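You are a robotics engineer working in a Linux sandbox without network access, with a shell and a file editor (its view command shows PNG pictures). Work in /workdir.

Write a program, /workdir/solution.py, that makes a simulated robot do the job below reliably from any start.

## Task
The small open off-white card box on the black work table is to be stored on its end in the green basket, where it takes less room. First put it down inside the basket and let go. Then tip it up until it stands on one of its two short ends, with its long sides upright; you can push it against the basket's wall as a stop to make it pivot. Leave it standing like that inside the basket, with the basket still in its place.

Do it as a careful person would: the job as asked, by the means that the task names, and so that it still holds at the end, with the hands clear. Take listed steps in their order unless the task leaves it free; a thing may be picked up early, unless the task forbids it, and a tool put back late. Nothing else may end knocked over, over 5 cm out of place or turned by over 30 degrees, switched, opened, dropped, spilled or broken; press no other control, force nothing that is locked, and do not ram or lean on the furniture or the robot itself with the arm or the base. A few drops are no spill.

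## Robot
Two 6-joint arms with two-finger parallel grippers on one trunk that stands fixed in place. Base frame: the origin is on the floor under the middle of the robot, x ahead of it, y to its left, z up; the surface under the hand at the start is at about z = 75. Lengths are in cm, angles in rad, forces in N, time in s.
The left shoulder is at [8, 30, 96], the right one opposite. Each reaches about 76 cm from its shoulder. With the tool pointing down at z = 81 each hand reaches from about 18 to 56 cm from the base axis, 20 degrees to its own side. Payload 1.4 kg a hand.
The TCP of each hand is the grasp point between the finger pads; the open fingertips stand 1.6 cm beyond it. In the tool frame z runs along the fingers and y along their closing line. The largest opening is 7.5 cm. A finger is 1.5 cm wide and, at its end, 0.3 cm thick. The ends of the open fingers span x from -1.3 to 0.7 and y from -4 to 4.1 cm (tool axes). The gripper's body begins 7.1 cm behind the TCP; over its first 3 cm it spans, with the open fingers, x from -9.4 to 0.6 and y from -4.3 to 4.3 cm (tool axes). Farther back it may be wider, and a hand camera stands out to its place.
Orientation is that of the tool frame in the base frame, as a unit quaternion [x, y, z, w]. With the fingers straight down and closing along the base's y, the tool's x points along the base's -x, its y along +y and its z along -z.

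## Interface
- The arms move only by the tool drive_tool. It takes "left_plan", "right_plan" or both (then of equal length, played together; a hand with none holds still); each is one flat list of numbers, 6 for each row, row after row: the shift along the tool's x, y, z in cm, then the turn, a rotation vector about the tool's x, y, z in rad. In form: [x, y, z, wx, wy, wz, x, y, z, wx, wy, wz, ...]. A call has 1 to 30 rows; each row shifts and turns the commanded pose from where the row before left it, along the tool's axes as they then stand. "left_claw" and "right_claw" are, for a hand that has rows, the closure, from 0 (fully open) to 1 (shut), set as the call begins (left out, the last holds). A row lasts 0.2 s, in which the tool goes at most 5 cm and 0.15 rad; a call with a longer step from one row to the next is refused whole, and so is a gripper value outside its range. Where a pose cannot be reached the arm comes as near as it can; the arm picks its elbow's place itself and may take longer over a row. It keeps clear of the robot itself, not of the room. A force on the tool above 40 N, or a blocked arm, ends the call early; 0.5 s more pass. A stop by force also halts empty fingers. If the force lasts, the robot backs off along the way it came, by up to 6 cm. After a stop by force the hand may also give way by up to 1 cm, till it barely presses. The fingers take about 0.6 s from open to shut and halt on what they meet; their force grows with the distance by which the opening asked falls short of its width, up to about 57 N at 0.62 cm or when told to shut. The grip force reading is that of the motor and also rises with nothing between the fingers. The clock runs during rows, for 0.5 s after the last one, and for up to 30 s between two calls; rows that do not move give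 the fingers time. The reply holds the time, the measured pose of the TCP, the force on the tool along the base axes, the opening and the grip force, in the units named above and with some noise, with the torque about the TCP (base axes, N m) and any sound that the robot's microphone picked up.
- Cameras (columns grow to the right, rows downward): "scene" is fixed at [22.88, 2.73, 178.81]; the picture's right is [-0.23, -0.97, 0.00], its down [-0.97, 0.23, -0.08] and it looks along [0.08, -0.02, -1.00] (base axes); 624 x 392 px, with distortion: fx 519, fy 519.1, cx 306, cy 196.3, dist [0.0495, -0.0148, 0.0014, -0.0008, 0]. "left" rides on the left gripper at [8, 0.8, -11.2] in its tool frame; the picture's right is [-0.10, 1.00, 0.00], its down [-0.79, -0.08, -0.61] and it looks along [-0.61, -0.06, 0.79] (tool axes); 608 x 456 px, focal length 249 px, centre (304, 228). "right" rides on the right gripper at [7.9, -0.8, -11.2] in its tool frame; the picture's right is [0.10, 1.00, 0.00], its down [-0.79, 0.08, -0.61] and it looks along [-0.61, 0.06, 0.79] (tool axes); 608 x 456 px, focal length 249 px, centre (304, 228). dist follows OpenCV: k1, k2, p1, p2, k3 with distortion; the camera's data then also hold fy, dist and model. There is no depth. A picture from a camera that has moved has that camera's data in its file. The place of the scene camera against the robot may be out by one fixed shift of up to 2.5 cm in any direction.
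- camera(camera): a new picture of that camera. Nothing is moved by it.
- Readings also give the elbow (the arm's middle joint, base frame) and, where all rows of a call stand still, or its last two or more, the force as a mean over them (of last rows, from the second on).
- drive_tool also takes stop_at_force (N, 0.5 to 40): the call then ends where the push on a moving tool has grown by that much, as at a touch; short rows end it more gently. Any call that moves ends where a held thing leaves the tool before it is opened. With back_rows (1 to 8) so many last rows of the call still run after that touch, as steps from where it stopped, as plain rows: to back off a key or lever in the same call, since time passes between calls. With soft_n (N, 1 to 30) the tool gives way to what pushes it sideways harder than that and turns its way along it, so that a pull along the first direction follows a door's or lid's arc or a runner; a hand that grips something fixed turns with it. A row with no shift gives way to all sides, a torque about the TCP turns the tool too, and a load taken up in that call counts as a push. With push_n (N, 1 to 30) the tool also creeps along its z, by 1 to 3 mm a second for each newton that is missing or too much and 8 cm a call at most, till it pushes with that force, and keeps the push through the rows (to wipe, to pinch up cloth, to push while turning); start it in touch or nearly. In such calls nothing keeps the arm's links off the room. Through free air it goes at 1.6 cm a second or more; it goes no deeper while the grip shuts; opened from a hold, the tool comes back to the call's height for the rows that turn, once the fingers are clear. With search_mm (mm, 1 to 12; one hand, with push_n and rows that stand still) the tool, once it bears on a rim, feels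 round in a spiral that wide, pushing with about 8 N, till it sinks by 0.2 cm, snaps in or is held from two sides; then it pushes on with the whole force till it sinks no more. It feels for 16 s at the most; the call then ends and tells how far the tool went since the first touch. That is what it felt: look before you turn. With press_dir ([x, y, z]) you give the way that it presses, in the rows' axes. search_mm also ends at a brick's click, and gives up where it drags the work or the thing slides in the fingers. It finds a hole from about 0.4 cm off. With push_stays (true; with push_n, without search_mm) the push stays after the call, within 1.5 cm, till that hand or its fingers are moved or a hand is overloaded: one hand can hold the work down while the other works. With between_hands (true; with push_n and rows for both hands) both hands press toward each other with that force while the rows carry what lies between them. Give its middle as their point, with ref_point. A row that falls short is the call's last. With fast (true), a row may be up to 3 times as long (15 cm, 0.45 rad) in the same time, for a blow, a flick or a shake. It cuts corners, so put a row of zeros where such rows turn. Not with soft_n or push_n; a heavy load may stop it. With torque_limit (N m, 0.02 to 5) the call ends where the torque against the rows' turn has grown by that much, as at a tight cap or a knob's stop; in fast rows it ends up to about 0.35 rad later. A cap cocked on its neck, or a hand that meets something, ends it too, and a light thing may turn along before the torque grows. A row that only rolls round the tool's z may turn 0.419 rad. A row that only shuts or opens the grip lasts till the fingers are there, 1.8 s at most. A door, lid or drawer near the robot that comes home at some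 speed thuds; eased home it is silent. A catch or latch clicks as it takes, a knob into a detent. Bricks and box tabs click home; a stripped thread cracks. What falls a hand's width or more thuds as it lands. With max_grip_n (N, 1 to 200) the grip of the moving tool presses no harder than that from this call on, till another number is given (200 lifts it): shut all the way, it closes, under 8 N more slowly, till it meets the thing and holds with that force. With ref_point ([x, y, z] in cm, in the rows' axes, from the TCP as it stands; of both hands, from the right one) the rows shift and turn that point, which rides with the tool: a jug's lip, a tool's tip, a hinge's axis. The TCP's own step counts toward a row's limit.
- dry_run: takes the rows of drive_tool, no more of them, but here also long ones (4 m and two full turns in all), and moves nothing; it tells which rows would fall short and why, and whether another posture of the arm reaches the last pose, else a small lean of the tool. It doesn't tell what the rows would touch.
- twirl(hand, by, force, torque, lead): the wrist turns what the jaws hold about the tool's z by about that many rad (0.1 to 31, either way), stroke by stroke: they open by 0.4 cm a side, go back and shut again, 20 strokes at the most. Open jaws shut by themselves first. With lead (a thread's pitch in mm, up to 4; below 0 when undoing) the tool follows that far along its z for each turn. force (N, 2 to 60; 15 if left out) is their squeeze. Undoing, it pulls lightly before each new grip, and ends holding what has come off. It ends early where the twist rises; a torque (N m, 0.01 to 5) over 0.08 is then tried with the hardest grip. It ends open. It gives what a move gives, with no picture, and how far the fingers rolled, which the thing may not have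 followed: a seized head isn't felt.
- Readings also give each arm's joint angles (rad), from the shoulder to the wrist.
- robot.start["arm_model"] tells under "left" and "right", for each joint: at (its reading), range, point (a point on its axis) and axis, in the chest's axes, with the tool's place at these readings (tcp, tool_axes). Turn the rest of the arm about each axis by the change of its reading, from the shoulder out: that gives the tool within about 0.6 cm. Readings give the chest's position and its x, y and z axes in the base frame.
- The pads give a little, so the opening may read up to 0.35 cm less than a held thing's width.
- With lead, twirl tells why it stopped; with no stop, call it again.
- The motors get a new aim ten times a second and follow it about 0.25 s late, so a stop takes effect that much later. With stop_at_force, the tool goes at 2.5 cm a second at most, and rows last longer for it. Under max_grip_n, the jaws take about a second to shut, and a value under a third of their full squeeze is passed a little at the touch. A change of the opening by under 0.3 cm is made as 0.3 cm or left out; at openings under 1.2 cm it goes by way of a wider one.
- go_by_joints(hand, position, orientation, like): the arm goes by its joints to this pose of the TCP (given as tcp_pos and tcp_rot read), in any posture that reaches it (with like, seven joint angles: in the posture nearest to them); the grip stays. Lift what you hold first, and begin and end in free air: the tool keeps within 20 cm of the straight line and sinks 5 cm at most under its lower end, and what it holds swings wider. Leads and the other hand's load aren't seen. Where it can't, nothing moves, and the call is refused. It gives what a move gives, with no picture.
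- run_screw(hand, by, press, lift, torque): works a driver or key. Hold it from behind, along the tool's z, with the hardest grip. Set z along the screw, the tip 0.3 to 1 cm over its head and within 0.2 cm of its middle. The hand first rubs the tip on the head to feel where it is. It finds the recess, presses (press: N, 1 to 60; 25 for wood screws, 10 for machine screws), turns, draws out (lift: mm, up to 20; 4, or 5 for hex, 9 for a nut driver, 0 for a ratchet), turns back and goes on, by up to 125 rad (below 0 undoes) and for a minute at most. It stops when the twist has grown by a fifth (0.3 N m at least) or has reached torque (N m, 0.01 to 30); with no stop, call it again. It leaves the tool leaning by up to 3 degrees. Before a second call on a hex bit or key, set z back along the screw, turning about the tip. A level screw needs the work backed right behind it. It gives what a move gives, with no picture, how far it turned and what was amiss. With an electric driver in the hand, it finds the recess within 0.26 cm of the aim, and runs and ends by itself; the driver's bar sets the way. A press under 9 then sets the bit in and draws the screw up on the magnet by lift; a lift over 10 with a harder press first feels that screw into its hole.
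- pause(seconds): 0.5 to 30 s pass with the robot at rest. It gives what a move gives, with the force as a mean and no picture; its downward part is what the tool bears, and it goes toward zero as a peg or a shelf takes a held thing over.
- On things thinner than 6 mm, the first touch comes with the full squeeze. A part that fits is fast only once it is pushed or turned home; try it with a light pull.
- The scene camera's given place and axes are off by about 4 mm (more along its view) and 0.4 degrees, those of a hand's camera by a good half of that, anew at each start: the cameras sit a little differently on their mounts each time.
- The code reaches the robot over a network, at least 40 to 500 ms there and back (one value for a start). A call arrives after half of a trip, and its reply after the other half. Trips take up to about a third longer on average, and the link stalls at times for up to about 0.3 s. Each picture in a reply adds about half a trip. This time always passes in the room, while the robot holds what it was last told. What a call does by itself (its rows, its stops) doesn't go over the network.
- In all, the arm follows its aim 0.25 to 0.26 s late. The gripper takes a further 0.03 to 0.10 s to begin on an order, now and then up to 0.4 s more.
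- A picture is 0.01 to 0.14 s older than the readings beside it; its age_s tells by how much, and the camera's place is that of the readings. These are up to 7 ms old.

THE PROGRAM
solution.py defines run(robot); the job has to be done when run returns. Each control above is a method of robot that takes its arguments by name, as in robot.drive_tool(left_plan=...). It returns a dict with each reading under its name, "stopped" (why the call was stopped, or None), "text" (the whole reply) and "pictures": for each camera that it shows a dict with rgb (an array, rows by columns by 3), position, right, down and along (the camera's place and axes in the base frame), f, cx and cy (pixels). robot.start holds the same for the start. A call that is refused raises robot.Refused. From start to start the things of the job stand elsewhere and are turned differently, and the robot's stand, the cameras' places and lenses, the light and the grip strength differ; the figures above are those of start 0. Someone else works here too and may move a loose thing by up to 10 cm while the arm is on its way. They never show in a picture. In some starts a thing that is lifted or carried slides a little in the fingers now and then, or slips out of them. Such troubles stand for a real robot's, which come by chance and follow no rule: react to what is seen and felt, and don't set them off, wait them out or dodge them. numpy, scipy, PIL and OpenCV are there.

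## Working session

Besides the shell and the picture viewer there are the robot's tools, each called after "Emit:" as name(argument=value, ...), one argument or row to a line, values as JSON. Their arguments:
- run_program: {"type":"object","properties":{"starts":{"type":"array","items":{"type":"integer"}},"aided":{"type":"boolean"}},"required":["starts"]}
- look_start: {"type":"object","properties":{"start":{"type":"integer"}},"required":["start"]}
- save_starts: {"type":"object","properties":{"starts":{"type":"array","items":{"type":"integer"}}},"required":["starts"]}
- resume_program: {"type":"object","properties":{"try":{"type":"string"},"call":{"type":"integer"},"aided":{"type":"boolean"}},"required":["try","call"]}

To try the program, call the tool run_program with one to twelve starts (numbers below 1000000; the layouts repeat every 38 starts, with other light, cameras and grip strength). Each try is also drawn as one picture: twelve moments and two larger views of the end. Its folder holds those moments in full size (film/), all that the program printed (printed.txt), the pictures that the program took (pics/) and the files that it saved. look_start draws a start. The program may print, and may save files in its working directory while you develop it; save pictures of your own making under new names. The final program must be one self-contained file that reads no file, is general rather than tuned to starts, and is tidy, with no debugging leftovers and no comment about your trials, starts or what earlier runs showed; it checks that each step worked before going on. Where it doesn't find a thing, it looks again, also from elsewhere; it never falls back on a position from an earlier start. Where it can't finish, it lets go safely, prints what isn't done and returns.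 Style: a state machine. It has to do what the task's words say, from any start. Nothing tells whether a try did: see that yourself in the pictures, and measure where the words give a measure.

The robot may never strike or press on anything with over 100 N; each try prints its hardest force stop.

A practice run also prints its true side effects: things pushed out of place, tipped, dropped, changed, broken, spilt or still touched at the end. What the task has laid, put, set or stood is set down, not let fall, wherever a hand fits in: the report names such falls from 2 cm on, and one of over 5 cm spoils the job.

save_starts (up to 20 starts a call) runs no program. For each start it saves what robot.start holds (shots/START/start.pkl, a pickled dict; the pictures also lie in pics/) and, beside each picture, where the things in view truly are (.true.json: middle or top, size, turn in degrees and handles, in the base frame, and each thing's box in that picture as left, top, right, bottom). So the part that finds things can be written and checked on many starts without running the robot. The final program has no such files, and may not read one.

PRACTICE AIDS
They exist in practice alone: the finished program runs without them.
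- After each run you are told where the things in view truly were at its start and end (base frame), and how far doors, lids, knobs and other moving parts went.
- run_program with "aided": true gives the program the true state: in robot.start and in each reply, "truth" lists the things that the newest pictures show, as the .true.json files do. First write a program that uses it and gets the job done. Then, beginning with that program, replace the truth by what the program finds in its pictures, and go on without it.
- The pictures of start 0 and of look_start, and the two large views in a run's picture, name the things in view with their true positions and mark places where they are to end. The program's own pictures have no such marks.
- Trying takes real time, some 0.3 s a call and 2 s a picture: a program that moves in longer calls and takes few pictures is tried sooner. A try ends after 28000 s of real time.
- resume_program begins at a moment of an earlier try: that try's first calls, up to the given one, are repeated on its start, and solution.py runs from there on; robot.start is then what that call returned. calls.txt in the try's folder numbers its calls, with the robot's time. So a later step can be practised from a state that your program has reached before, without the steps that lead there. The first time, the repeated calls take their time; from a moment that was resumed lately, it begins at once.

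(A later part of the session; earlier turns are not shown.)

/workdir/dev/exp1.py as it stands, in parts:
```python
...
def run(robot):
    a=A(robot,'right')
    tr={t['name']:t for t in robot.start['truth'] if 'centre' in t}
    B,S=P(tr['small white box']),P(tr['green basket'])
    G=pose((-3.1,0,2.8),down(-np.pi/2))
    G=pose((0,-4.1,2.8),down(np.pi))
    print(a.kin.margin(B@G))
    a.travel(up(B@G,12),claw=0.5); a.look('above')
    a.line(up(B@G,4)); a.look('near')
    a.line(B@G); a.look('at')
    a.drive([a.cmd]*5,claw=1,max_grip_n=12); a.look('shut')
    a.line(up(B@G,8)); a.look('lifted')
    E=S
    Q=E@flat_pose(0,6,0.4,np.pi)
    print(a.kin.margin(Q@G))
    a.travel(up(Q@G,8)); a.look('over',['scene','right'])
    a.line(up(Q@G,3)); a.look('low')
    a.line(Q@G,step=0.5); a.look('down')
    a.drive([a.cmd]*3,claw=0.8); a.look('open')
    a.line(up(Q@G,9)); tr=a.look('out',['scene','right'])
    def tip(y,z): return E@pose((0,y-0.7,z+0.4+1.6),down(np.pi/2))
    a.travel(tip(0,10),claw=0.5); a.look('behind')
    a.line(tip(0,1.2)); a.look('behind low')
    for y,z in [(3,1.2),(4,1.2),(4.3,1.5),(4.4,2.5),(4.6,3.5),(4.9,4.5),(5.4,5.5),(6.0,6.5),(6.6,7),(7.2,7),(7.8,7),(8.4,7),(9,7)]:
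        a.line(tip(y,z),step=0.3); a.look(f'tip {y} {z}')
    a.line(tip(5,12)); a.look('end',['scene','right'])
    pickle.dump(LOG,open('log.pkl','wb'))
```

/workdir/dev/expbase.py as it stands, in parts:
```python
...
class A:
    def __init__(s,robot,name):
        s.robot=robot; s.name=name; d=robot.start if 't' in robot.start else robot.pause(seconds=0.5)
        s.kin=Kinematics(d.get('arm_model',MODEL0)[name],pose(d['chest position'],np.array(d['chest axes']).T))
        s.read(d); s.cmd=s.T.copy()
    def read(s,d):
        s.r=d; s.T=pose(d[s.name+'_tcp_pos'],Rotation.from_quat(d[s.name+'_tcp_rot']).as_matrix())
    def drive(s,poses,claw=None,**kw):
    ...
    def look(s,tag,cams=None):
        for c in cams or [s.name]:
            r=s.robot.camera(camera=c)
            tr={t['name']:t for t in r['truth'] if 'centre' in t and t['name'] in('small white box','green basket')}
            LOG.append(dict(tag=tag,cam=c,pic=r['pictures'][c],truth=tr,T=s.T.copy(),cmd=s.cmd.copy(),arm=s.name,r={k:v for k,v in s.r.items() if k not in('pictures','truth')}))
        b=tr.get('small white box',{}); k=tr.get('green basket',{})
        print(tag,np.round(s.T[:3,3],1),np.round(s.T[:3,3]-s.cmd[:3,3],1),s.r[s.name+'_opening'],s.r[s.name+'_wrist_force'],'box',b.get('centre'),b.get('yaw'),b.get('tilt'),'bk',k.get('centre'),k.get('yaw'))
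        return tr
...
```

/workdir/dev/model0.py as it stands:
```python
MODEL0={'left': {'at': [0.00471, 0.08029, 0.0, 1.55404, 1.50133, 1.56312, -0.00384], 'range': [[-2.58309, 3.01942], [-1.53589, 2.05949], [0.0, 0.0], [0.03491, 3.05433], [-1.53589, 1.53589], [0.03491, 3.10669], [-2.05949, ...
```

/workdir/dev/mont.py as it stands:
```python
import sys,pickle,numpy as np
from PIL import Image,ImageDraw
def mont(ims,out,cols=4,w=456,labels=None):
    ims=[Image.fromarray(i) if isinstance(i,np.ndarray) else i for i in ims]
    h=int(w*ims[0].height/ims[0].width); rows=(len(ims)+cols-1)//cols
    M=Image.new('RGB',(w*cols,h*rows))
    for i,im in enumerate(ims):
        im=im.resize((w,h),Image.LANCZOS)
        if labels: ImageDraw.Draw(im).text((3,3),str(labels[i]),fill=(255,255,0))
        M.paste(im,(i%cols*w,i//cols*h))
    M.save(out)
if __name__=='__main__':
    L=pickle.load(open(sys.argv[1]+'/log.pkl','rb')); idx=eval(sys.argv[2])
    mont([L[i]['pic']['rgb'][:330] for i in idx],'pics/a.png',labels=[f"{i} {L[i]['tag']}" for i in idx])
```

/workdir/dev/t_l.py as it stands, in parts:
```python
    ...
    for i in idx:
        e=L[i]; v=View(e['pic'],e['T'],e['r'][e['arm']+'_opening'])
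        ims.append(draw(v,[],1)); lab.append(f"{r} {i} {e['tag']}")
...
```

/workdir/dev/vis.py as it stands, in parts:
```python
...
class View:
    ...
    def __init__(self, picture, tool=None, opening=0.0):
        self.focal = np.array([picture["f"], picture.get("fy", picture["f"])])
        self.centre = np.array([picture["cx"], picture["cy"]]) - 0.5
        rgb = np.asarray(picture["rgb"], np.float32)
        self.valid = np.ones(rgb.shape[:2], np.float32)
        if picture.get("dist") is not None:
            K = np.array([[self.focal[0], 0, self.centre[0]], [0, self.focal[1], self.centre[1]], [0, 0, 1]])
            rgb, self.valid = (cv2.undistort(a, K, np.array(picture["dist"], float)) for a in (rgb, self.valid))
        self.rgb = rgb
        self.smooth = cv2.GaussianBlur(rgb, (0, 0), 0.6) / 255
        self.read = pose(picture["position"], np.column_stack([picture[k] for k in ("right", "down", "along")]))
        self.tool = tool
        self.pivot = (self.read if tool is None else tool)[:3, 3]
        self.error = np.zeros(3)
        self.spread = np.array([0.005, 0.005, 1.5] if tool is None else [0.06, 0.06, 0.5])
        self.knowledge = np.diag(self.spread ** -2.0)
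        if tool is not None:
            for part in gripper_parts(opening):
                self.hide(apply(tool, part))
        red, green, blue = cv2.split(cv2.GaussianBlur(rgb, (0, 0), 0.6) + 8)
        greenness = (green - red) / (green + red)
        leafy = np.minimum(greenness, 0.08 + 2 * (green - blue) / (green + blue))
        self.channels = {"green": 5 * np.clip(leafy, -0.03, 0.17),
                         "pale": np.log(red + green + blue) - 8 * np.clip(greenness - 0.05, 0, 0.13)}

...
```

View /workdir/pics/a.png

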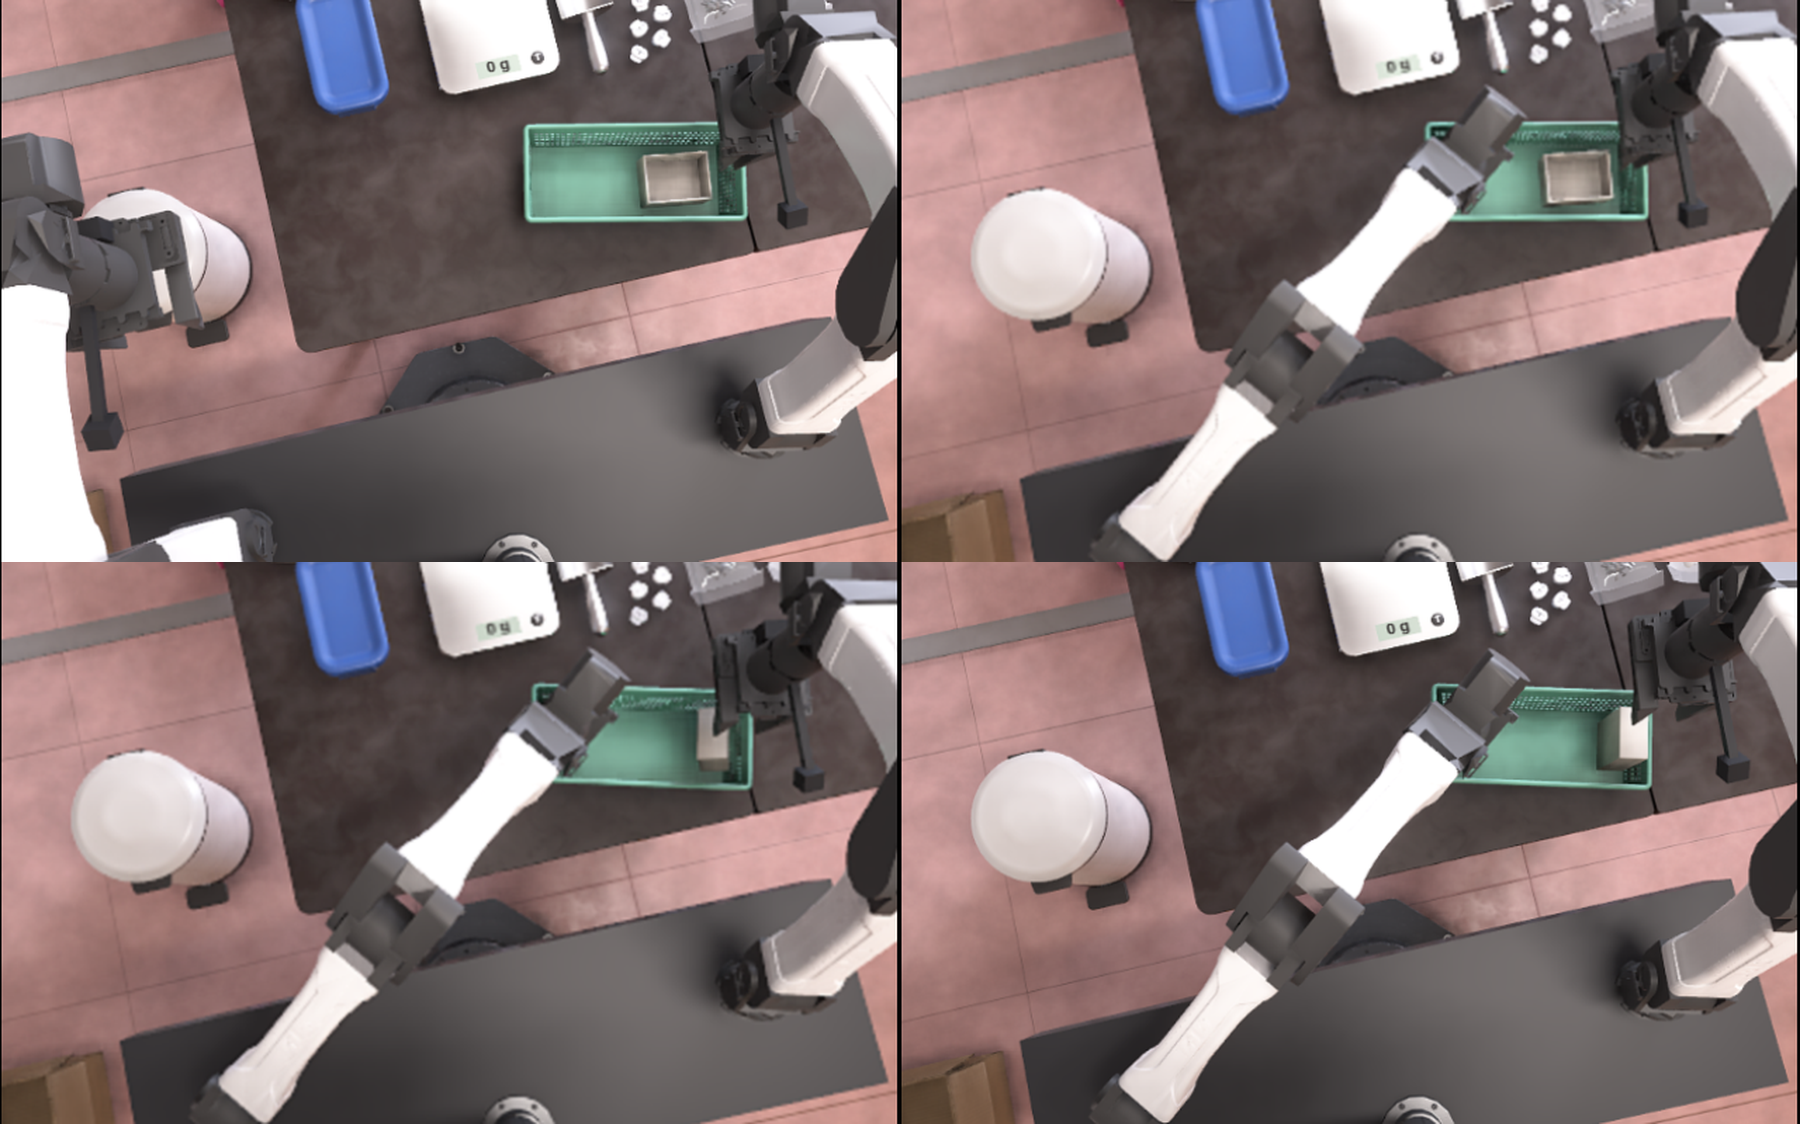

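```bash
mkdir -p /workdir/src; cd /workdir; cat > src/a_base.py <<'EOF'
"""Stores the open card box on its end in the green basket.

One hand pinches a wall of the box, sets it down in the basket and lets go. Then one hand holds the
basket down while a finger of the other pushes the box against an end wall and rolls it upright.
Lengths are in cm and angles in rad; a pose is a 4 x 4 matrix, or an array of them.
"""
from collections import namedtuple
from itertools import product

import cv2
import numpy as np
from scipy.ndimage import gaussian_filter1d, minimum_filter1d
from scipy.spatial.transform import Rotation

TABLE_Z = 75.0
BOX_W, BOX_L, BOX_H, CARD = 6.5, 8.5, 3.5, 0.28
BASKET_W, BASKET_L, BASKET_H, RIM = 13.2, 28.8, 6.0, 0.42
FLOOR_W, FLOOR_L, FLOOR_H = 9.5, 25.0, 0.4

FULL_OPENING, PINCH_OPENING, RELEASE_OPENING, PUSH_OPENING = 7.5, 3.8, 1.5, 4.0
FINGERTIP = np.array([-0.3, 0.0, 1.6])
GRIP_FORCE = 14.0
HOVER = 9.0

UP = np.array([0.0, 0.0, 1.0])
DOWNWARD = np.diag([-1.0, 1.0, -1.0])


# ---------------------------------------------------------------- geometry

def norm(vectors):
    return np.linalg.norm(vectors, axis=-1)


def unit(vectors):
    return np.asarray(vectors, float) / norm(vectors)[..., None]


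def turn(vectors):
    vectors = np.array(vectors, float)
    return Rotation.from_rotvec(vectors.reshape(-1, 3)).as_matrix().reshape(vectors.shape + (3,))


def rotation_vector(R):
    return Rotation.from_matrix(R.reshape(-1, 3, 3)).as_rotvec().reshape(R.shape[:-1])


def pose(position=(0, 0, 0), rotation=np.eye(3)):
    T = np.zeros(np.broadcast_shapes(np.shape(position)[:-1], np.shape(rotation)[:-2]) + (4, 4))
    T[..., :3, :3], T[..., :3, 3], T[..., 3, 3] = rotation, position, 1
    return T


def flat_pose(x=0.0, y=0.0, z=0.0, yaw=0.0):
    return pose((x, y, z), turn((0, 0, yaw)))


def tilted(about_x=0.0, about_y=0.0):
    return pose(rotation=turn((about_x, 0, 0)) @ turn((0, about_y, 0)))


def raised(T, height):
    return pose(UP * height) @ T


def inverse(T):
    return np.linalg.inv(T)


def apply(T, points):
    shift = T[:3, 3] if T.ndim == 2 else T[..., None, :3, 3]
    return np.asarray(points, float) @ T[..., :3, :3].swapaxes(-1, -2) + shift


def wrap(angle, period=2 * np.pi):
    return (angle + period / 2) % period - period / 2


def yaw_of(T):
    return np.arctan2(T[1, 0], T[0, 0])


def signed_angle(a, b, axis):
    return np.arctan2(np.cross(a, b) @ axis, np.sum(a * b, axis=-1) - (a @ axis) * (b @ axis))


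def agree(A, B, distance, angle):
    """Whether two flat poses of a thing that looks the same after a half turn are that close."""
    return norm(A[:2, 3] - B[:2, 3]) < distance and abs(wrap(yaw_of(A) - yaw_of(B), np.pi)) < angle


def block(width, length, bottom, top):
    return np.array([(x * width / 2, y * length / 2, z) for z in (bottom, top)
                     for x, y in ((1, 1), (-1, 1), (-1, -1), (1, -1))])


def hand_balls(opening):
    """Balls (x, y, z, radius) that stand for the fingers, the body and the camera, in the tool frame."""
    balls = [(x, side * (opening / 2 + radius), z, radius) for side in (-1, 1)
             for z, back, radius in ((1.4, -0.9, 0.2), (0.2, -1.5, 0.35), (-1.2, -2.4, 0.55),
                                     (-3.0, -3.6, 0.85), (-5.2, -5.2, 1.2))
             for x in (0.5 - radius, back)]
    balls += [(x, y, -8.6, 1.7) for x in (-8.0, -4.4, -0.8) for y in (-2.9, 0.0, 2.9)]
    balls += [(-4.3, 0, -12.5, 3.8), (-4.3, 0, -17.0, 4.6), (3.0, 0, -11.5, 1.4), (5.5, 0, -11.5, 1.4),
              (8.5, 0, -11.8, 2.4)]
    return np.array(balls)


# ---------------------------------------------------------------- arms

class Kinematics:
    """Closed-form inverse of an arm: base yaw, three parallel pitch joints, wrist yaw and roll."""

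    def __init__(self, model, chest):
        real = norm(model["axis"]) > 0.5
        self.at, self.range = np.array(model["at"])[real], np.array(model["range"])[real]
        self.point = p = apply(chest, np.array(model["point"])[real])
        self.axis = a = unit(np.array(model["axis"])[real] @ chest[:3, :3].T)
        axes = Rotation.from_matrix(np.array(model["tool_axes"]).T).as_matrix()
        self.tool = chest @ pose(model["tcp"], axes)
        self.wrist = p[5] + a[5] * ((p[4] - p[5]) @ a[5])
        self.upper, self.fore = norm(p[2] - p[1]), norm(p[3] - p[2])

    def solve(self, T):
        """Room left to the arm's nearest limit (below 0: out of reach), its elbow and its wrist."""
        p, a = self.point, self.axis

        def about(joint, angle):
            return turn(angle[..., None] * a[joint])

        def rotate(R, vectors):
            return (R @ vectors[..., None])[..., 0]

        change = T @ inverse(self.tool)
        wrist = rotate(change[..., :3, :3], self.wrist) + change[..., :3, 3] - p[0]
        bearing = signed_angle(np.cross(a[1], UP), wrist, a[0])
        back = about(0, -bearing)
        change = back @ change[..., :3, :3]
        roll_axis = rotate(change, a[5])
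        straight = unit(np.cross(a[1], a[4]))
        straight *= np.sign(straight @ a[5])
        side = np.cross(a[4], straight)
        pitch = signed_angle(straight, roll_axis, a[1])
        sway = np.arcsin(np.clip(roll_axis @ side, -1, 1)) - np.arcsin(a[5] @ side)
        rolled = (about(1, pitch) @ about(4, sway)).swapaxes(-1, -2) @ change
        roll = signed_angle(side, rotate(rolled, side), a[5])
        span = p[0] + rotate(back, wrist) + rotate(about(1, pitch), p[3] - self.wrist) - p[1]
        length = norm(span)
        cosine = (length ** 2 + self.upper ** 2 - self.fore ** 2) / (2 * length * self.upper)
        upper = rotate(about(1, -np.arccos(np.clip(cosine, -1, 1))), unit(span) * self.upper)
        lift = signed_angle(p[2] - p[1], upper, a[1])
        bend = signed_angle(p[3] - p[2], span - upper, a[1])
        joints = self.at + wrap(np.stack([bearing, lift, bend - lift, pitch - bend, sway, roll], axis=-1))
        joints[..., 5] = wrap(joints[..., 5])
        room = np.minimum(joints - self.range[:, 0], self.range[:, 1] - joints).min(axis=-1)
        room = np.minimum(room, 5.0 * (0.99 - length / (self.upper + self.fore)))
        elbow, wrist = (p[0] + rotate(about(0, bearing), p[1] - p[0] + v) for v in (upper, span))
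        return room, elbow, wrist

    def room(self, T):
        return self.solve(T)[0]

    def balls(self, T, opening):
        """Centres and radii of balls that stand for the whole arm with its tool at T."""
        _, elbow, wrist = self.solve(T)
        hand = hand_balls(opening)
        links = [elbow + f * (wrist - elbow) for f in np.linspace(0, 1, 6)]
        links += [elbow + f * (self.point[1] - elbow) for f in np.linspace(0.2, 1, 5)]
        centres = np.concatenate([apply(T, hand[:, :3]), np.stack(links, axis=-2)], axis=-2)
        return centres, np.r_[hand[:, 3], np.full(len(links), 4.5)]

    def bearing(self, position):
        return np.arctan2(position[1] - self.point[0, 1], position[0] - self.point[0, 0])

    def sweep(self, start, end, shares):
        """Poses between two others, round the shoulder and without winding up the wrist."""
        ends = []
        for T in (start, end):
            bearing = self.bearing(T[:3, 3])
            twist = rotation_vector(turn(-UP * bearing) @ T[:3, :3] @ DOWNWARD.T)
            ends.append(np.r_[bearing, norm(T[:2, 3] - self.point[0, :2]), T[2, 3], twist])
        v = ends[0] + shares[:, None] * (ends[1] - ends[0])
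        x, y = self.point[0, :2, None] + v[:, 1] * np.array([np.cos(v[:, 0]), np.sin(v[:, 0])])
        return pose(np.column_stack([x, y, v[:, 2]]), turn(v[:, :1] * UP) @ turn(v[:, 3:]) @ DOWNWARD)


class Setback(Exception):
    """A step did not work as it should; the job goes on from a fresh look."""


class Arm:
    """One arm. Its moves take true poses and allow for the error that its camera has shown."""

    def __init__(self, robot, name):
        self.robot, self.name = robot, name
        start = robot.start
        chest = pose(start["chest position"], np.array(start["chest axes"]).T)
        self.kinematics = Kinematics(start["arm_model"][name], chest)
        self.take(start)
        self.aim = self.read
        self.skew, self.rise = np.eye(3), 0.0
        self.held = None
        shoulder = self.kinematics.point[0]
        self.side = np.sign(shoulder[1])
        self.home = flat_pose(*shoulder[:2], TABLE_Z + 26, 0.75 * self.side) @ pose((24, 0, 0), DOWNWARD)

    def take(self, reply):
        self.read = pose(reply[self.name + "_tcp_pos"], Rotation.from_quat(reply[self.name + "_tcp_rot"]).as_matrix())
        self.opening = reply[self.name + "_opening"]

    @property
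    def tool(self):
        return pose(self.read[:3, 3] + UP * self.rise, self.skew @ self.read[:3, :3])

    def as_read(self, T):
        return pose(T[..., :3, 3] - UP * self.rise, self.skew.T @ T[..., :3, :3])

    def drive(self, aims, opening=None):
        for first in range(0, len(aims), 30):
            part = aims[first:first + 30]
            steps = inverse(np.concatenate([self.aim[None], part[:-1]])) @ part
            rows = np.column_stack([steps[:, :3, 3], rotation_vector(steps[:, :3, :3])])
            call = {self.name + "_plan": rows.ravel().tolist(), "max_grip_n": GRIP_FORCE}
            if opening is not None:
                call[self.name + "_claw"] = 1 - opening / FULL_OPENING
            reply = self.robot.drive_tool(**call)
            self.take(reply)
            self.aim = self.read if reply["stopped"] else part[-1]
            if reply["stopped"]:
                raise Setback(f"the {self.name} arm was stopped: {reply['stopped']}")

    def line(self, aim, step):
        shift = aim[:3, 3] - self.aim[:3, 3]
        twist = rotation_vector(self.aim[:3, :3].T @ aim[:3, :3])
        count = int(max(norm(shift) / step, norm(twist) / 0.06)) + 1
        shares = np.arange(1, count + 1)[:, None] / count
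        self.drive(pose(self.aim[:3, 3] + shares * shift, self.aim[:3, :3] @ turn(shares * twist)))

    def move(self, T, step=1.0):
        self.line(self.as_read(T), step)

    def shift(self, vector, step=1.0):
        self.line(pose(vector) @ self.aim, step)

    def settle(self, T, tolerance=0.2):
        """Goes to T in free air and takes out what the soft joints leave undone."""
        self.move(T)
        for _ in range(2):
            miss = T[:3, 3] - self.tool[:3, 3]
            if norm(miss) > 2.5:
                raise Setback(f"the {self.name} hand did not get to its place")
            if norm(miss) > tolerance:
                self.shift(0.9 * miss)

    def travel(self, T, opening=None):
        """A long move above everything on the table, eased at both ends."""
        self.skew, self.rise = np.eye(3), 0.0
        fine = self.kinematics.sweep(self.aim, T, np.linspace(0, 1, 41))
        steps = inverse(fine[:-1]) @ fine[1:]
        pace = 4.0 if self.held is None else 2.5
        count = int(60 * max(norm(steps[:, :3, 3]).max() / pace, norm(rotation_vector(steps[:, :3, :3])).max() / 0.14)) + 1
        shares = np.arange(1, count + 1) / count
        self.drive(self.kinematics.sweep(self.aim, T, shares ** 2 * (3 - 2 * shares)), opening)

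    def grip(self, opening):
        self.drive(np.array([self.aim] * 7), opening)

    def lift_clear(self):
        """Straight up until the fingertips are above the basket and the box."""
        missing = TABLE_Z + BOX_L + 3.5 - self.aim[2, 3]
        if missing > 0.5:
            self.shift(UP * missing)

    def park(self):
        if norm(self.aim[:3, 3] - self.home[:3, 3]) > 1:
            self.lift_clear()
            self.travel(self.home)
EOF
cat > src/b_vision.py <<'EOF'


# ---------------------------------------------------------------- vision

Shape = namedtuple("Shape", "size points mouth colour")
Fit = namedtuple("Fit", "shape T error knowledge support seen doubt hollow")


def rim_points(bend=0.4):
    corners = block(BASKET_W - 2 * (RIM + bend), BASKET_L - 2 * (RIM + bend), 0, 0)[:4]
    return np.array([(x + np.sign(x) * (bend + RIM * np.cos(b)) * np.cos(a),
                      y + np.sign(y) * (bend + RIM * np.cos(b)) * np.sin(a), BASKET_H + RIM * (np.sin(b) - 1))
                     for (x, y, _), a, b in product(corners, np.linspace(0, np.pi / 2, 4), np.linspace(-1.6, 2.4, 16))])


BASKET = Shape((BASKET_W, BASKET_L, BASKET_H), rim_points(), None, "green")
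LYING = Shape((BOX_W, BOX_L, BOX_H), block(BOX_W, BOX_L, 0, BOX_H),
              block(BOX_W - 2 * CARD, BOX_L - 2 * CARD, BOX_H, BOX_H)[:4], "pale")
STANDING = Shape((BOX_W, BOX_H, BOX_L), block(BOX_W, BOX_H, 0, BOX_L), None, "pale")

# Mixes of red, green and blue that fall from a thing to its background.
EDGE_MIXES = {"green": np.array([(-0.6, 1.2, 0.0)]), "pale": np.array([(0.3, 0.4, 0.0), (1.3, -1.0, 0.0)])}


def sample(image, pixels):
    pixels = pixels.astype(np.float32)
    return cv2.remap(image, pixels[..., 0], pixels[..., 1], cv2.INTER_LINEAR, borderValue=0)


class View:
    """One picture. Its error is the tilt (about x and y) and the rise that the camera's read pose lacks."""

    def __init__(self, picture, arm=None):
        self.focal = np.array([picture["f"], picture.get("fy", picture["f"])])
        self.centre = np.array([picture["cx"], picture["cy"]]) - 0.5
        rgb = np.asarray(picture["rgb"], np.float32) / 255
        self.valid = np.ones(rgb.shape[:2], np.float32)
        if picture.get("dist") is not None:
            K = np.array([[self.focal[0], 0, self.centre[0]], [0, self.focal[1], self.centre[1]], [0, 0, 1]])
            rgb, self.valid = (cv2.undistort(a, K, np.array(picture["dist"], float)) for a in (rgb, self.valid))
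        self.rgb = cv2.GaussianBlur(rgb, (0, 0), 0.6)
        red, green, blue = cv2.split(self.rgb + 0.03)
        greenness = (green - red) / (green + red)
        leafy = np.minimum(greenness, 0.08 + 2 * (green - blue) / (green + blue))
        self.likeness = {"green": 5 * np.clip(leafy, -0.03, 0.17),
                         "pale": np.log(red + green + blue) - 8 * np.clip(greenness - 0.05, 0, 0.13)}
        self.possible = {"green": np.clip(leafy / 0.04 - 0.5, 0, 1), "pale": np.clip(3.5 - greenness / 0.04, 0, 1)}

        self.camera = pose(picture["position"], np.column_stack([picture[k] for k in ("right", "down", "along")]))
        self.hinge = (self.camera if arm is None else arm.read)[:3, 3]
        self.error = np.zeros(3)
        self.knowledge = np.diag(np.array([0.005, 0.005, 1.5] if arm is None else [0.06, 0.06, 0.6]) ** -2.0)
        if arm is not None:
            self.hide_own_hand(arm)

    def correction(self, error):
        R = turn((error[0], error[1], 0))
        return pose(self.hinge - R @ self.hinge + UP * error[2], R)

    def project(self, points, error=None):
        local = apply(inverse(self.correction(self.error if error is None else error) @ self.camera), points)
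        return local[..., :2] / np.maximum(local[..., 2:], 0.5) * self.focal + self.centre

    def hide(self, points, margin=4):
        hull = cv2.convexHull(np.clip(self.project(points), -5000, 5000).astype(np.int32))
        cv2.fillConvexPoly(self.valid, hull, 0)
        cv2.polylines(self.valid, [hull], True, 0, 2 * margin)

    def hide_own_hand(self, arm):
        self.hide(apply(arm.read, list(product((-9.4, 0.9), (-5.0, 5.0), (-6.4, -9.5)))))
        for side in (-1, 1):
            finger = np.array([*product((-1.0, 0.6), (0, 0.3), [FINGERTIP[2]]), *product((-6, 0.7), (0, 2.5), (-5, -7))])
            self.hide(apply(arm.read, (finger + (0, arm.opening / 2, 0)) * (1, side, 1)))

    def hide_arm(self, arm):
        centres, radii = arm.kinematics.balls(arm.read, arm.opening)
        depths = apply(inverse(self.camera), centres)[:, 2]
        for pixel, depth, radius in zip(self.project(centres), depths, radii + 1.0):
            if depth > 1.5 * radius:
                cv2.circle(self.valid, (int(pixel[0]), int(pixel[1])), int(self.focal[0] * radius / depth), 0, -1)

    def search(self, shape, centre, radius, yaws):
        """Rough poses of the shape within a radius of a point, the likeliest first."""
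        width, length, height = shape.size
        cell, insets, gaps = (0.5, (0.5, 1.0), (0.5, 1.5)) if shape is BASKET else (0.25, (0.15,), (0.75,))
        ticks = np.arange(-int((radius + length / 2 + 2) / cell), (radius + length / 2 + 2) / cell) * cell
        grid = np.dstack(np.meshgrid(ticks, ticks, [0.0]))
        found = []
        for yaw in yaws:
            frame = flat_pose(*centre, yaw)
            pixels = [self.project(apply(frame, grid + UP * z)) for z in (height, 0)]
            top, foot = (sample(self.likeness[shape.colour], p) for p in pixels)
            top_seen, foot_seen = (sample(self.valid, p) > 0.99 for p in pixels)
            outside = np.where(foot_seen, np.minimum(top, foot), top)
            inside = top if shape is BASKET else cv2.dilate(top, np.ones((2, 2), np.uint8))
            sides = []
            for (axis, across, along), sign in product(((1, width, length), (0, length, width)), (-1, 1)):
                run = int(along * 0.4 / cell) * 2 + 1
                window = (1, run) if axis == 1 else (run, 1)
                steps = weights = 0
                for inset, gap in zip(insets, gaps):
                    near, far = (-sign * int(round(d / cell)) for d in (across / 2 - inset, across / 2 + gap))
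                    weight = np.float32(np.roll(top_seen, near, axis) & np.roll(top_seen, far, axis)) / len(gaps)
                    steps += weight * np.clip(np.roll(inside, near, axis) - np.roll(outside, far, axis), -0.5, 1)
                    weights += weight
                sides.append((cv2.blur(steps, window) + 0.045) / (cv2.blur(weights, window) + 0.3))
            score = np.where(norm(grid) <= radius, np.mean(sides, axis=0) + 0.5 * np.min(sides, axis=0), -1)
            for _ in range(2):
                best = np.unravel_index(np.argmax(score), score.shape)
                found.append((score[best], frame @ pose(grid[best])))
                score[norm(grid - grid[best]) < 2.5] = -1
        poses = []
        for score, T in sorted(found, key=lambda f: -f[0]):
            if score > 0.25 and not any(agree(T, other, 2.0, 0.3) for other in poses):
                poses.append(T)
        return poses

    def outline(self, shape, T, error):
        """Points on the shape's edges, the picture's normals that lead off it, and which are its silhouette."""
        hull = cv2.convexHull(self.project(apply(T, shape.points), error).astype(np.float32), returnPoints=False)
        loops = [(shape.points[hull.ravel()], 1)] + ([] if shape.mouth is None else [(shape.mouth, -1)])
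        points, normals, outer = [np.zeros((0, 3))], [np.zeros((0, 2))], []
        for loop, sense in loops:
            corners = self.project(apply(T, loop), error)
            for i in range(len(loop)):
                run = corners[i] - corners[i - 1]
                count = min(int(norm(run) / 4), 50)
                if count >= 2:
                    normal = unit((run[1], -run[0]))
                    normal *= sense * np.sign(normal @ (corners[i] - corners.mean(axis=0)))
                    points.append(np.linspace(loop[i - 1], loop[i], count + 2)[1:-1])
                    normals.append(np.tile(normal, (count, 1)))
                    outer += [sense > 0] * count
        return np.vstack(points), np.vstack(normals), np.array(outer, bool)

    def edges(self, shape, pixels, normals, reach):
        """Seeks an edge within reach of each pixel: its offset, its strength and whether it could be seen."""
        blur = max(0.5, reach / 7)
        pitch = blur / 1.5
        offsets = np.arange(-int(reach / pitch) - 5, int(reach / pitch) + 6) * pitch
        lines = pixels[:, None] + offsets[:, None] * normals[:, None]
        mixes = sample(self.rgb, lines) @ EDGE_MIXES[shape.colour].T
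        fall = (-4.5 * gaussian_filter1d(mixes, 1.5, axis=1, order=1)).max(axis=2)
        clear = minimum_filter1d(sample(self.valid, lines), 7, axis=1) > 0.99
        fall *= clear * sample(self.possible[shape.colour], lines - (blur + 0.7) * normals[:, None])
        pick = 5 + np.argmax((fall * (1 - 0.5 * (offsets / reach) ** 2))[:, 5:-5], axis=1)
        before, strength, after = (fall[np.arange(len(pick)), pick + i] for i in (-1, 0, 1))
        between = np.clip((before - after) / np.minimum(2 * (before - 2 * strength + after), -1e-6), -1, 1)
        return offsets[pick] + pitch * between, strength, clear[:, len(offsets) // 2]

    def fit(self, shape, T):
        """Moves the shape over its ground, and the camera within its error, until the edges match."""
        error = self.error
        scale = self.focal[0] / norm(T[:3, 3] - self.camera[:3, 3])
        for span in (2.4, 1.8, 1.2, 0.9, 0.6, 0.4, 0.3, 0.2, 0.2)[0 if shape is BASKET else 2:]:
            reach = max(span * scale, 2.5)
            points, normals, outer = self.outline(shape, T, error)
            if len(points) < 12:
                return None
            pixels = self.project(apply(T, points), error)
            offsets, strength, seen = self.edges(shape, pixels, normals, reach)
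            trust = seen * np.clip(strength / 0.08, 0, 1) ** 2 * np.where(outer, 1, 0.3 * (span < 0.5))
            if trust.sum() < 8:
                return None
            nudged = [self.project(apply(T @ flat_pose(d[0], d[1], 0, d[2]), points), error + d[3:])
                      for d in np.eye(6) * 1e-4]
            slopes = np.sum((nudged - pixels) * normals, axis=2).T / 1e-4
            step = np.zeros(6)
            for width in (0.8, 0.5, 0.35, 0.35):
                weights = trust / (1 + ((offsets - slopes @ step) / (width * reach)) ** 2) ** 2 / (1 + 0.5 * reach) ** 2
                system = slopes.T @ (slopes * weights[:, None]) + np.diag([0.2, 0.2, 5, 0, 0, 0])
                system[3:, 3:] += self.knowledge
                pull = np.r_[0, 0, 0, self.knowledge @ (self.error - error)]
                step = np.linalg.solve(system, slopes.T @ (weights * offsets) + pull)
            T, error = T @ flat_pose(step[0], step[1], 0, step[2]), error + step[3:]
        matched = seen & (np.abs(offsets - slopes @ step) < 1.3) & (strength > 0.025)
        spread = np.linalg.inv(system)
        return Fit(shape, T, error, np.linalg.inv(spread[3:, 3:]),
                   support=(matched & outer).sum() / max((seen & outer).sum(), 15),
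                   seen=(seen & outer).sum() / outer.sum(),
                   doubt=np.sqrt(np.diag(np.linalg.inv(system[:3, :3]))[:2].max()),
                   hollow=(matched & ~outer).sum() / max((seen & ~outer).sum(), 10))

    def best_fit(self, shape, guesses):
        """The best of the fits that begin at the guesses, or None if the picture bears none of them out."""
        fits = [self.fit(shape, T) for T in guesses]
        fits = [f for f in fits if f and f.support > 0.55 and f.seen > 0.25 and f.doubt < 0.5]
        return max(fits, key=merit, default=None)

    def accept(self, fit):
        self.error, self.knowledge = fit.error, fit.knowledge


def merit(fit):
    return fit.support + 0.3 * fit.seen + 0.2 * fit.hollow
EOF
cat > dev/tools.py <<'EOF'
import sys,pickle,json,time,glob,os
sys.path.insert(0,'dev')
from mont import mont
for _f in sorted(glob.glob('src/[a-d]_*.py')): exec(compile(open(_f).read(),_f,'exec'))
def truth(s):
    T={}
    for c in ('scene','left','right'):
        for t in json.load(open(f'shots/{s}/pics/000_{c}.true.json'))['things']:
            if 'centre' in t and t['name'] in('small white box','green basket'): T[t['name']]=t
    return P(T['small white box']),P(T['green basket'])
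def P(t): return flat_pose(*t['centre'][:2],t['foot_top_z'][0],np.radians(t['yaw']))
def diff(A,B): return np.r_[A[:2,3]-B[:2,3],np.degrees(wrap(yaw_of(A)-yaw_of(B),np.pi))]
class FakeRobot:
    def __init__(s,start): s.start=start
def arms(d): return [Arm(FakeRobot(d),n) for n in ('left','right')]
def draw(v,fits,z=2):
    im=cv2.resize(np.clip(255*v.rgb*(0.6+0.4*v.valid[...,None]),0,255).astype(np.uint8),None,fx=z,fy=z,interpolation=cv2.INTER_CUBIC)
    for f in fits:
        if f is None: continue
        pts,_,_=v.outline(f.shape,f.T,f.error)
        for p in v.project(apply(f.T,pts),f.error): cv2.circle(im,tuple(int(x) for x in np.round((p+.5)*z-.5)),1,(255,0,0) if f.shape is BASKET else (0,80,255),-1)
    return im
def fs(f): return 'None' if f is None else 'sup %.2f seen %.2f dbt %.2f hol %.2f err %s'%(f.support,f.seen,f.doubt,f.hollow,np.r_[np.degrees(f.error[:2]),f.error[2]])
np.set_printoptions(precision=2,suppress=True,linewidth=200)
EOF
cat > dev/t_v1.py <<'EOF'
from tools import *
yaws=np.radians(np.arange(0,180,7.5))
for s in range(38):
    d=pickle.load(open(f'shots/{s}/start.pkl','rb')); B,S=truth(s)
    t=time.time(); v=View(d['pictures']['scene'])
    for a in arms(d): v.hide_arm(a)
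    f=v.best_fit(BASKET,v.search(BASKET,(40,0,TABLE_Z),42,yaws)[:4])
    if f: v.accept(f)
    c=v.search(LYING,(40,5,TABLE_Z),42,yaws)[:6]; g=v.best_fit(LYING,c)
    o=[v.fit(LYING,T) for T in c]; o=[x.support for x in o if x and norm(x.T[:2,3]-B[:2,3])>4]
    print(s,f and (diff(f.T,S),'%.2f %.2f %.1f'%(f.support,f.seen,f.error[2])),'|',g and (diff(g.T,B),'%.2f %.2f %.2f'%(g.support,g.seen,g.hollow)),'false %.2f'%max(o,default=0),'%.1fs'%(time.time()-t))
EOF
python3 dev/t_v1.py | sed 's/array//g'
```

```text
0 (([-0.33, -0.98, -0.84]), '1.00 0.83 -0.8') | (([-0.32, -0.48, -0.32]), '1.00 1.00 1.00') false 0.50 2.2s
1 (([-1.09, -0.62,  0.45]), '0.98 0.90 0.1') | (([-1.06, -0.26, -0.4 ]), '1.00 1.00 0.79') false 0.80 1.8s
2 (([ 0.27, -0.44, -0.45]), '1.00 0.84 -0.3') | (([0.61, 0.22, 0.1 ]), '1.00 1.00 1.00') false 0.53 1.5s
3 (([0.59, 0.12, 0.35]), '0.88 0.87 0.6') | (([0.44, 0.58, 0.09]), '1.00 1.00 0.71') false 0.50 1.4s
4 (([ 0.53, -0.06, -0.28]), '0.92 0.93 -0.7') | (([ 0.46,  0.27, -0.39]), '1.00 1.00 0.57') false 0.00 1.5s
5 (([-0.15, -0.51, -0.09]), '0.99 0.80 0.3') | (([ 0.16,  0.13, -0.05]), '1.00 1.00 0.85') false 0.47 1.7s
6 (([-0.2 , -0.87, -0.28]), '0.90 0.66 -0.0') | (([-0.01, -0.27,  0.63]), '1.00 0.86 1.00') false 0.47 1.4s
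7 (([-0.1 , -1.19,  0.17]), '0.87 0.74 0.7') | None false 0.46 1.4s
8 (([-0.17, -0.04, -0.46]), '1.00 0.80 -0.4') | (([-0.04,  0.4 ,  0.66]), '0.78 1.00 0.82') false 0.48 1.4s
9 (([ 0.8 ,  0.07, -1.  ]), '0.89 0.77 -0.5') | (([ 1.22,  0.45, -0.13]), '1.00 1.00 0.81') false 0.54 1.3s
10 (([ 0.94, -0.43, -0.01]), '0.84 0.62 -0.0') | (([ 1.  , -0.04, -0.46]), '1.00 1.00 0.81') false 0.45 1.5s
11 (([-0.57,  0.09, -0.03]), '0.61 0.55 -1.3') | (([-0.84,  0.52, -0.07]), '0.85 0.69 0.85') false 0.24 1.6s
12 (([ 0.53, -0.62, -0.21]), '0.97 0.85 -0.7') | (([ 0.69, -0.38, -0.31]), '1.00 1.00 0.80') false 0.81 1.7s
13 (([ 0.51, -0.05, -0.06]), '1.00 0.53 0.3') | (([ 21.61, -18.97, -22.03]), '0.58 1.00 0.06') false 0.58 1.9s
14 (([-0.06, -0.14,  0.04]), '0.87 0.75 -0.8') | (([-0.15,  0.12,  0.57]), '1.00 0.55 1.00') false 0.95 1.8s
15 (([-0.27, -0.35,  0.05]), '1.00 1.00 -0.7') | (([-0.1 ,  0.08, -0.58]), '1.00 1.00 0.63') false 0.00 1.8s
16 (([ 0.01, -0.88, -0.21]), '1.00 0.86 0.0') | (([-0.21, -0.3 , -0.39]), '1.00 1.00 1.00') false 0.52 2.0s
17 (([ 0.54, -0.98, -0.34]), '1.00 0.92 -0.2') | None false 0.54 2.2s
18 (([-0.09, -0.73,  0.03]), '0.98 0.71 -0.3') | (([-0.09,  0.03,  0.59]), '0.70 1.00 0.86') false 0.50 1.8s
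19 (([-0.79, -1.55,  0.11]), '0.76 0.71 -0.1') | None false 0.46 1.7s
20 (([-0.44,  0.84, -0.12]), '1.00 1.00 -0.3') | (([-0.26,  1.43, -0.6 ]), '1.00 1.00 0.83') false 0.86 1.5s
21 (([ 0.58, -1.66, -0.17]), '1.00 1.00 -0.3') | (([ 0.46, -1.19, -0.31]), '1.00 0.71 0.74') false 0.39 1.6s
22 (([-0.4 , -0.59,  0.02]), '1.00 1.00 -0.9') | (([-0.43, -0.04, -0.6 ]), '0.97 0.80 0.71') false 0.72 1.8s
23 (([0.1 , 0.71, 0.04]), '1.00 1.00 0.1') | (([ 0.05,  1.14, -0.52]), '1.00 1.00 0.77') false 0.88 1.9s
24 (([ 0.37,  7.77, -0.32]), '0.78 0.64 -0.2') | (([-0.31,  0.01,  0.53]), '1.00 0.72 0.80') false 0.55 1.5s
25 (([ 0.53,  0.02, -0.45]), '0.97 0.67 0.0') | (([0.41, 0.69, 0.42]), '1.00 1.00 0.70') false 0.65 1.4s
26 (([-0.1 , -0.43,  0.55]), '0.97 0.84 -0.9') | (([-0.24, -0.04,  0.62]), '1.00 1.00 0.69') false 0.56 1.5s
27 (([ 1.23, -0.71, -0.08]), '1.00 0.69 0.3') | (([ 1.06, -0.37,  0.85]), '1.00 1.00 0.87') false 0.36 1.7s
28 (([ 0.21, -1.24, -0.62]), '1.00 0.76 -0.6') | (([ 0.47, -0.82, -0.55]), '0.92 1.00 0.92') false 0.59 1.5s
29 (([ 0.09, -0.81,  0.27]), '1.00 0.86 0.3') | (([ 0.07, -0.47, -0.26]), '1.00 1.00 1.00') false 0.59 1.5s
30 (([-0.18, -1.14,  0.47]), '0.98 0.77 -0.4') | (([-0.2 , -0.94, -0.56]), '1.00 0.75 0.84') false 0.00 1.5s
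31 (([ 1.01, -0.53,  0.18]), '0.81 0.80 -0.7') | (([ 27.92, -41.79, -45.55]), '0.60 1.00 0.32') false 0.60 2.0s
32 (([0.98, 0.15, 0.06]), '1.00 1.00 -0.8') | (([0.57, 0.45, 0.26]), '1.00 1.00 0.79') false 0.50 2.1s
33 None | (([ 0.92, -1.05, -0.15]), '1.00 0.93 1.00') false 0.54 2.1s
34 (([ 0.43, -0.03, -0.26]), '0.97 1.00 0.6') | (([0.54, 0.78, 0.11]), '0.78 1.00 0.94') false 0.47 1.6s
35 (([ 0.93, -0.66,  0.17]), '1.00 0.85 -0.8') | (([ 0.88, -0.23,  0.78]), '1.00 1.00 0.48') false 0.60 1.7s
36 (([-0.17, -0.18,  0.51]), '0.99 0.75 -0.4') | (([-0.3 ,  0.18, -0.79]), '1.00 1.00 0.57') false 0.00 1.8s
37 (([0.85, 0.21, 0.12]), '0.58 1.00 -0.7') | (([-0.55,  0.6 , -0.25]), '0.98 1.00 0.72') false 0.00 1.6s
```

```bash
cd /workdir; cat > dev/t_v5.py <<'EOF'
from tools import *
yaws=np.radians(np.arange(0,180,7.5)); ims=[]
for s in (1,12,14,20,22,23,13,31):
    d=pickle.load(open(f'shots/{s}/start.pkl','rb')); B,S=truth(s)
    v=View(d['pictures']['scene'])
    for a in arms(d): v.hide_arm(a)
    f=v.best_fit(BASKET,v.search(BASKET,(40,0,TABLE_Z),42,yaws)[:4])
    if f: v.accept(f)
    c=v.search(LYING,(40,5,TABLE_Z),42,yaws)[:6]
    o=[v.fit(LYING,T) for T in c]; o=[x for x in o if x and x.support>0.55]
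    for x in o: print(s,x.T[:2,3],norm(x.T[:2,3]-B[:2,3])<4,fs(x))
    ims.append(draw(v,o+[f],1))
mont(ims,'pics/a.png',cols=3,w=624)
EOF
python3 dev/t_v5.py
```

```text
1 [47.74  9.64] True sup 1.00 seen 1.00 dbt 0.11 hol 0.79 err [-0.02  0.01  0.  ]
1 [47.74  9.64] True sup 1.00 seen 1.00 dbt 0.11 hol 0.79 err [-0.02  0.01  0.  ]
1 [47.74  9.64] True sup 1.00 seen 1.00 dbt 0.11 hol 0.79 err [-0.02  0.01  0.  ]
1 [ 63.47 -17.58] False sup 0.80 seen 0.44 dbt 0.22 hol 0.05 err [-0.   -0.    0.14]
1 [17.41  9.5 ] False sup 0.74 seen 0.50 dbt 0.36 hol 0.00 err [-0.   -0.    0.14]
12 [46.99 22.22] True sup 1.00 seen 1.00 dbt 0.09 hol 0.80 err [-0.01 -0.02 -0.76]
12 [46.99 22.22] True sup 1.00 seen 1.00 dbt 0.09 hol 0.80 err [-0.01 -0.02 -0.76]
12 [46.99 22.22] True sup 1.00 seen 1.00 dbt 0.09 hol 0.80 err [-0.01 -0.02 -0.76]
12 [60.3   0.61] False sup 0.81 seen 0.60 dbt 0.12 hol 0.00 err [-0.   -0.01 -0.73]
12 [61.3   1.63] False sup 0.69 seen 0.58 dbt 0.15 hol 0.00 err [-0.   -0.01 -0.73]
12 [61.3   1.63] False sup 0.69 seen 0.58 dbt 0.15 hol 0.04 err [-0.   -0.01 -0.73]
14 [39.55 19.92] True sup 1.00 seen 0.55 dbt 0.12 hol 1.00 err [ 0.    0.02 -0.83]
14 [ 68.38 -16.49] False sup 0.95 seen 0.48 dbt 0.18 hol 0.07 err [ 0.01  0.02 -0.82]
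20 [42.05 19.13] True sup 1.00 seen 1.00 dbt 0.18 hol 0.79 err [ 0.   -0.   -0.34]
20 [42.04 19.13] True sup 1.00 seen 1.00 dbt 0.18 hol 0.83 err [ 0.   -0.   -0.34]
20 [42.04 19.13] True sup 1.00 seen 1.00 dbt 0.18 hol 0.79 err [ 0.   -0.   -0.34]
20 [ 66.66 -19.99] False sup 0.86 seen 0.90 dbt 0.21 hol 0.23 err [ 0.   -0.   -0.29]
22 [41.17 22.26] True sup 0.97 seen 0.80 dbt 0.13 hol 0.71 err [ 0.05  0.   -0.93]
22 [ 72.19 -22.2 ] False sup 0.72 seen 1.00 dbt 0.19 hol 0.06 err [ 0.05  0.01 -0.92]
23 [39.65 12.94] True sup 1.00 seen 1.00 dbt 0.16 hol 0.77 err [-0.01  0.01  0.01]
23 [39.65 12.94] True sup 1.00 seen 1.00 dbt 0.16 hol 0.77 err [-0.01  0.01  0.01]
23 [39.65 12.94] True sup 1.00 seen 1.00 dbt 0.16 hol 0.77 err [-0.01  0.01  0.01]
23 [ 67.18 -25.12] False sup 0.88 seen 0.76 dbt 0.19 hol 0.26 err [-0.    0.01  0.09]
13 [55.41 -8.97] False sup 0.58 seen 1.00 dbt 0.14 hol 0.06 err [ 0.   -0.01  0.31]
13 [56.41 -7.97] False sup 0.55 seen 1.00 dbt 0.16 hol 0.03 err [ 0.   -0.01  0.31]
31 [ 60.13 -24.87] False sup 0.60 seen 1.00 dbt 0.31 hol 0.25 err [ 0.01  0.01 -0.66]
31 [ 60.12 -24.89] False sup 0.60 seen 1.00 dbt 0.30 hol 0.32 err [ 0.02  0.01 -0.68]
```

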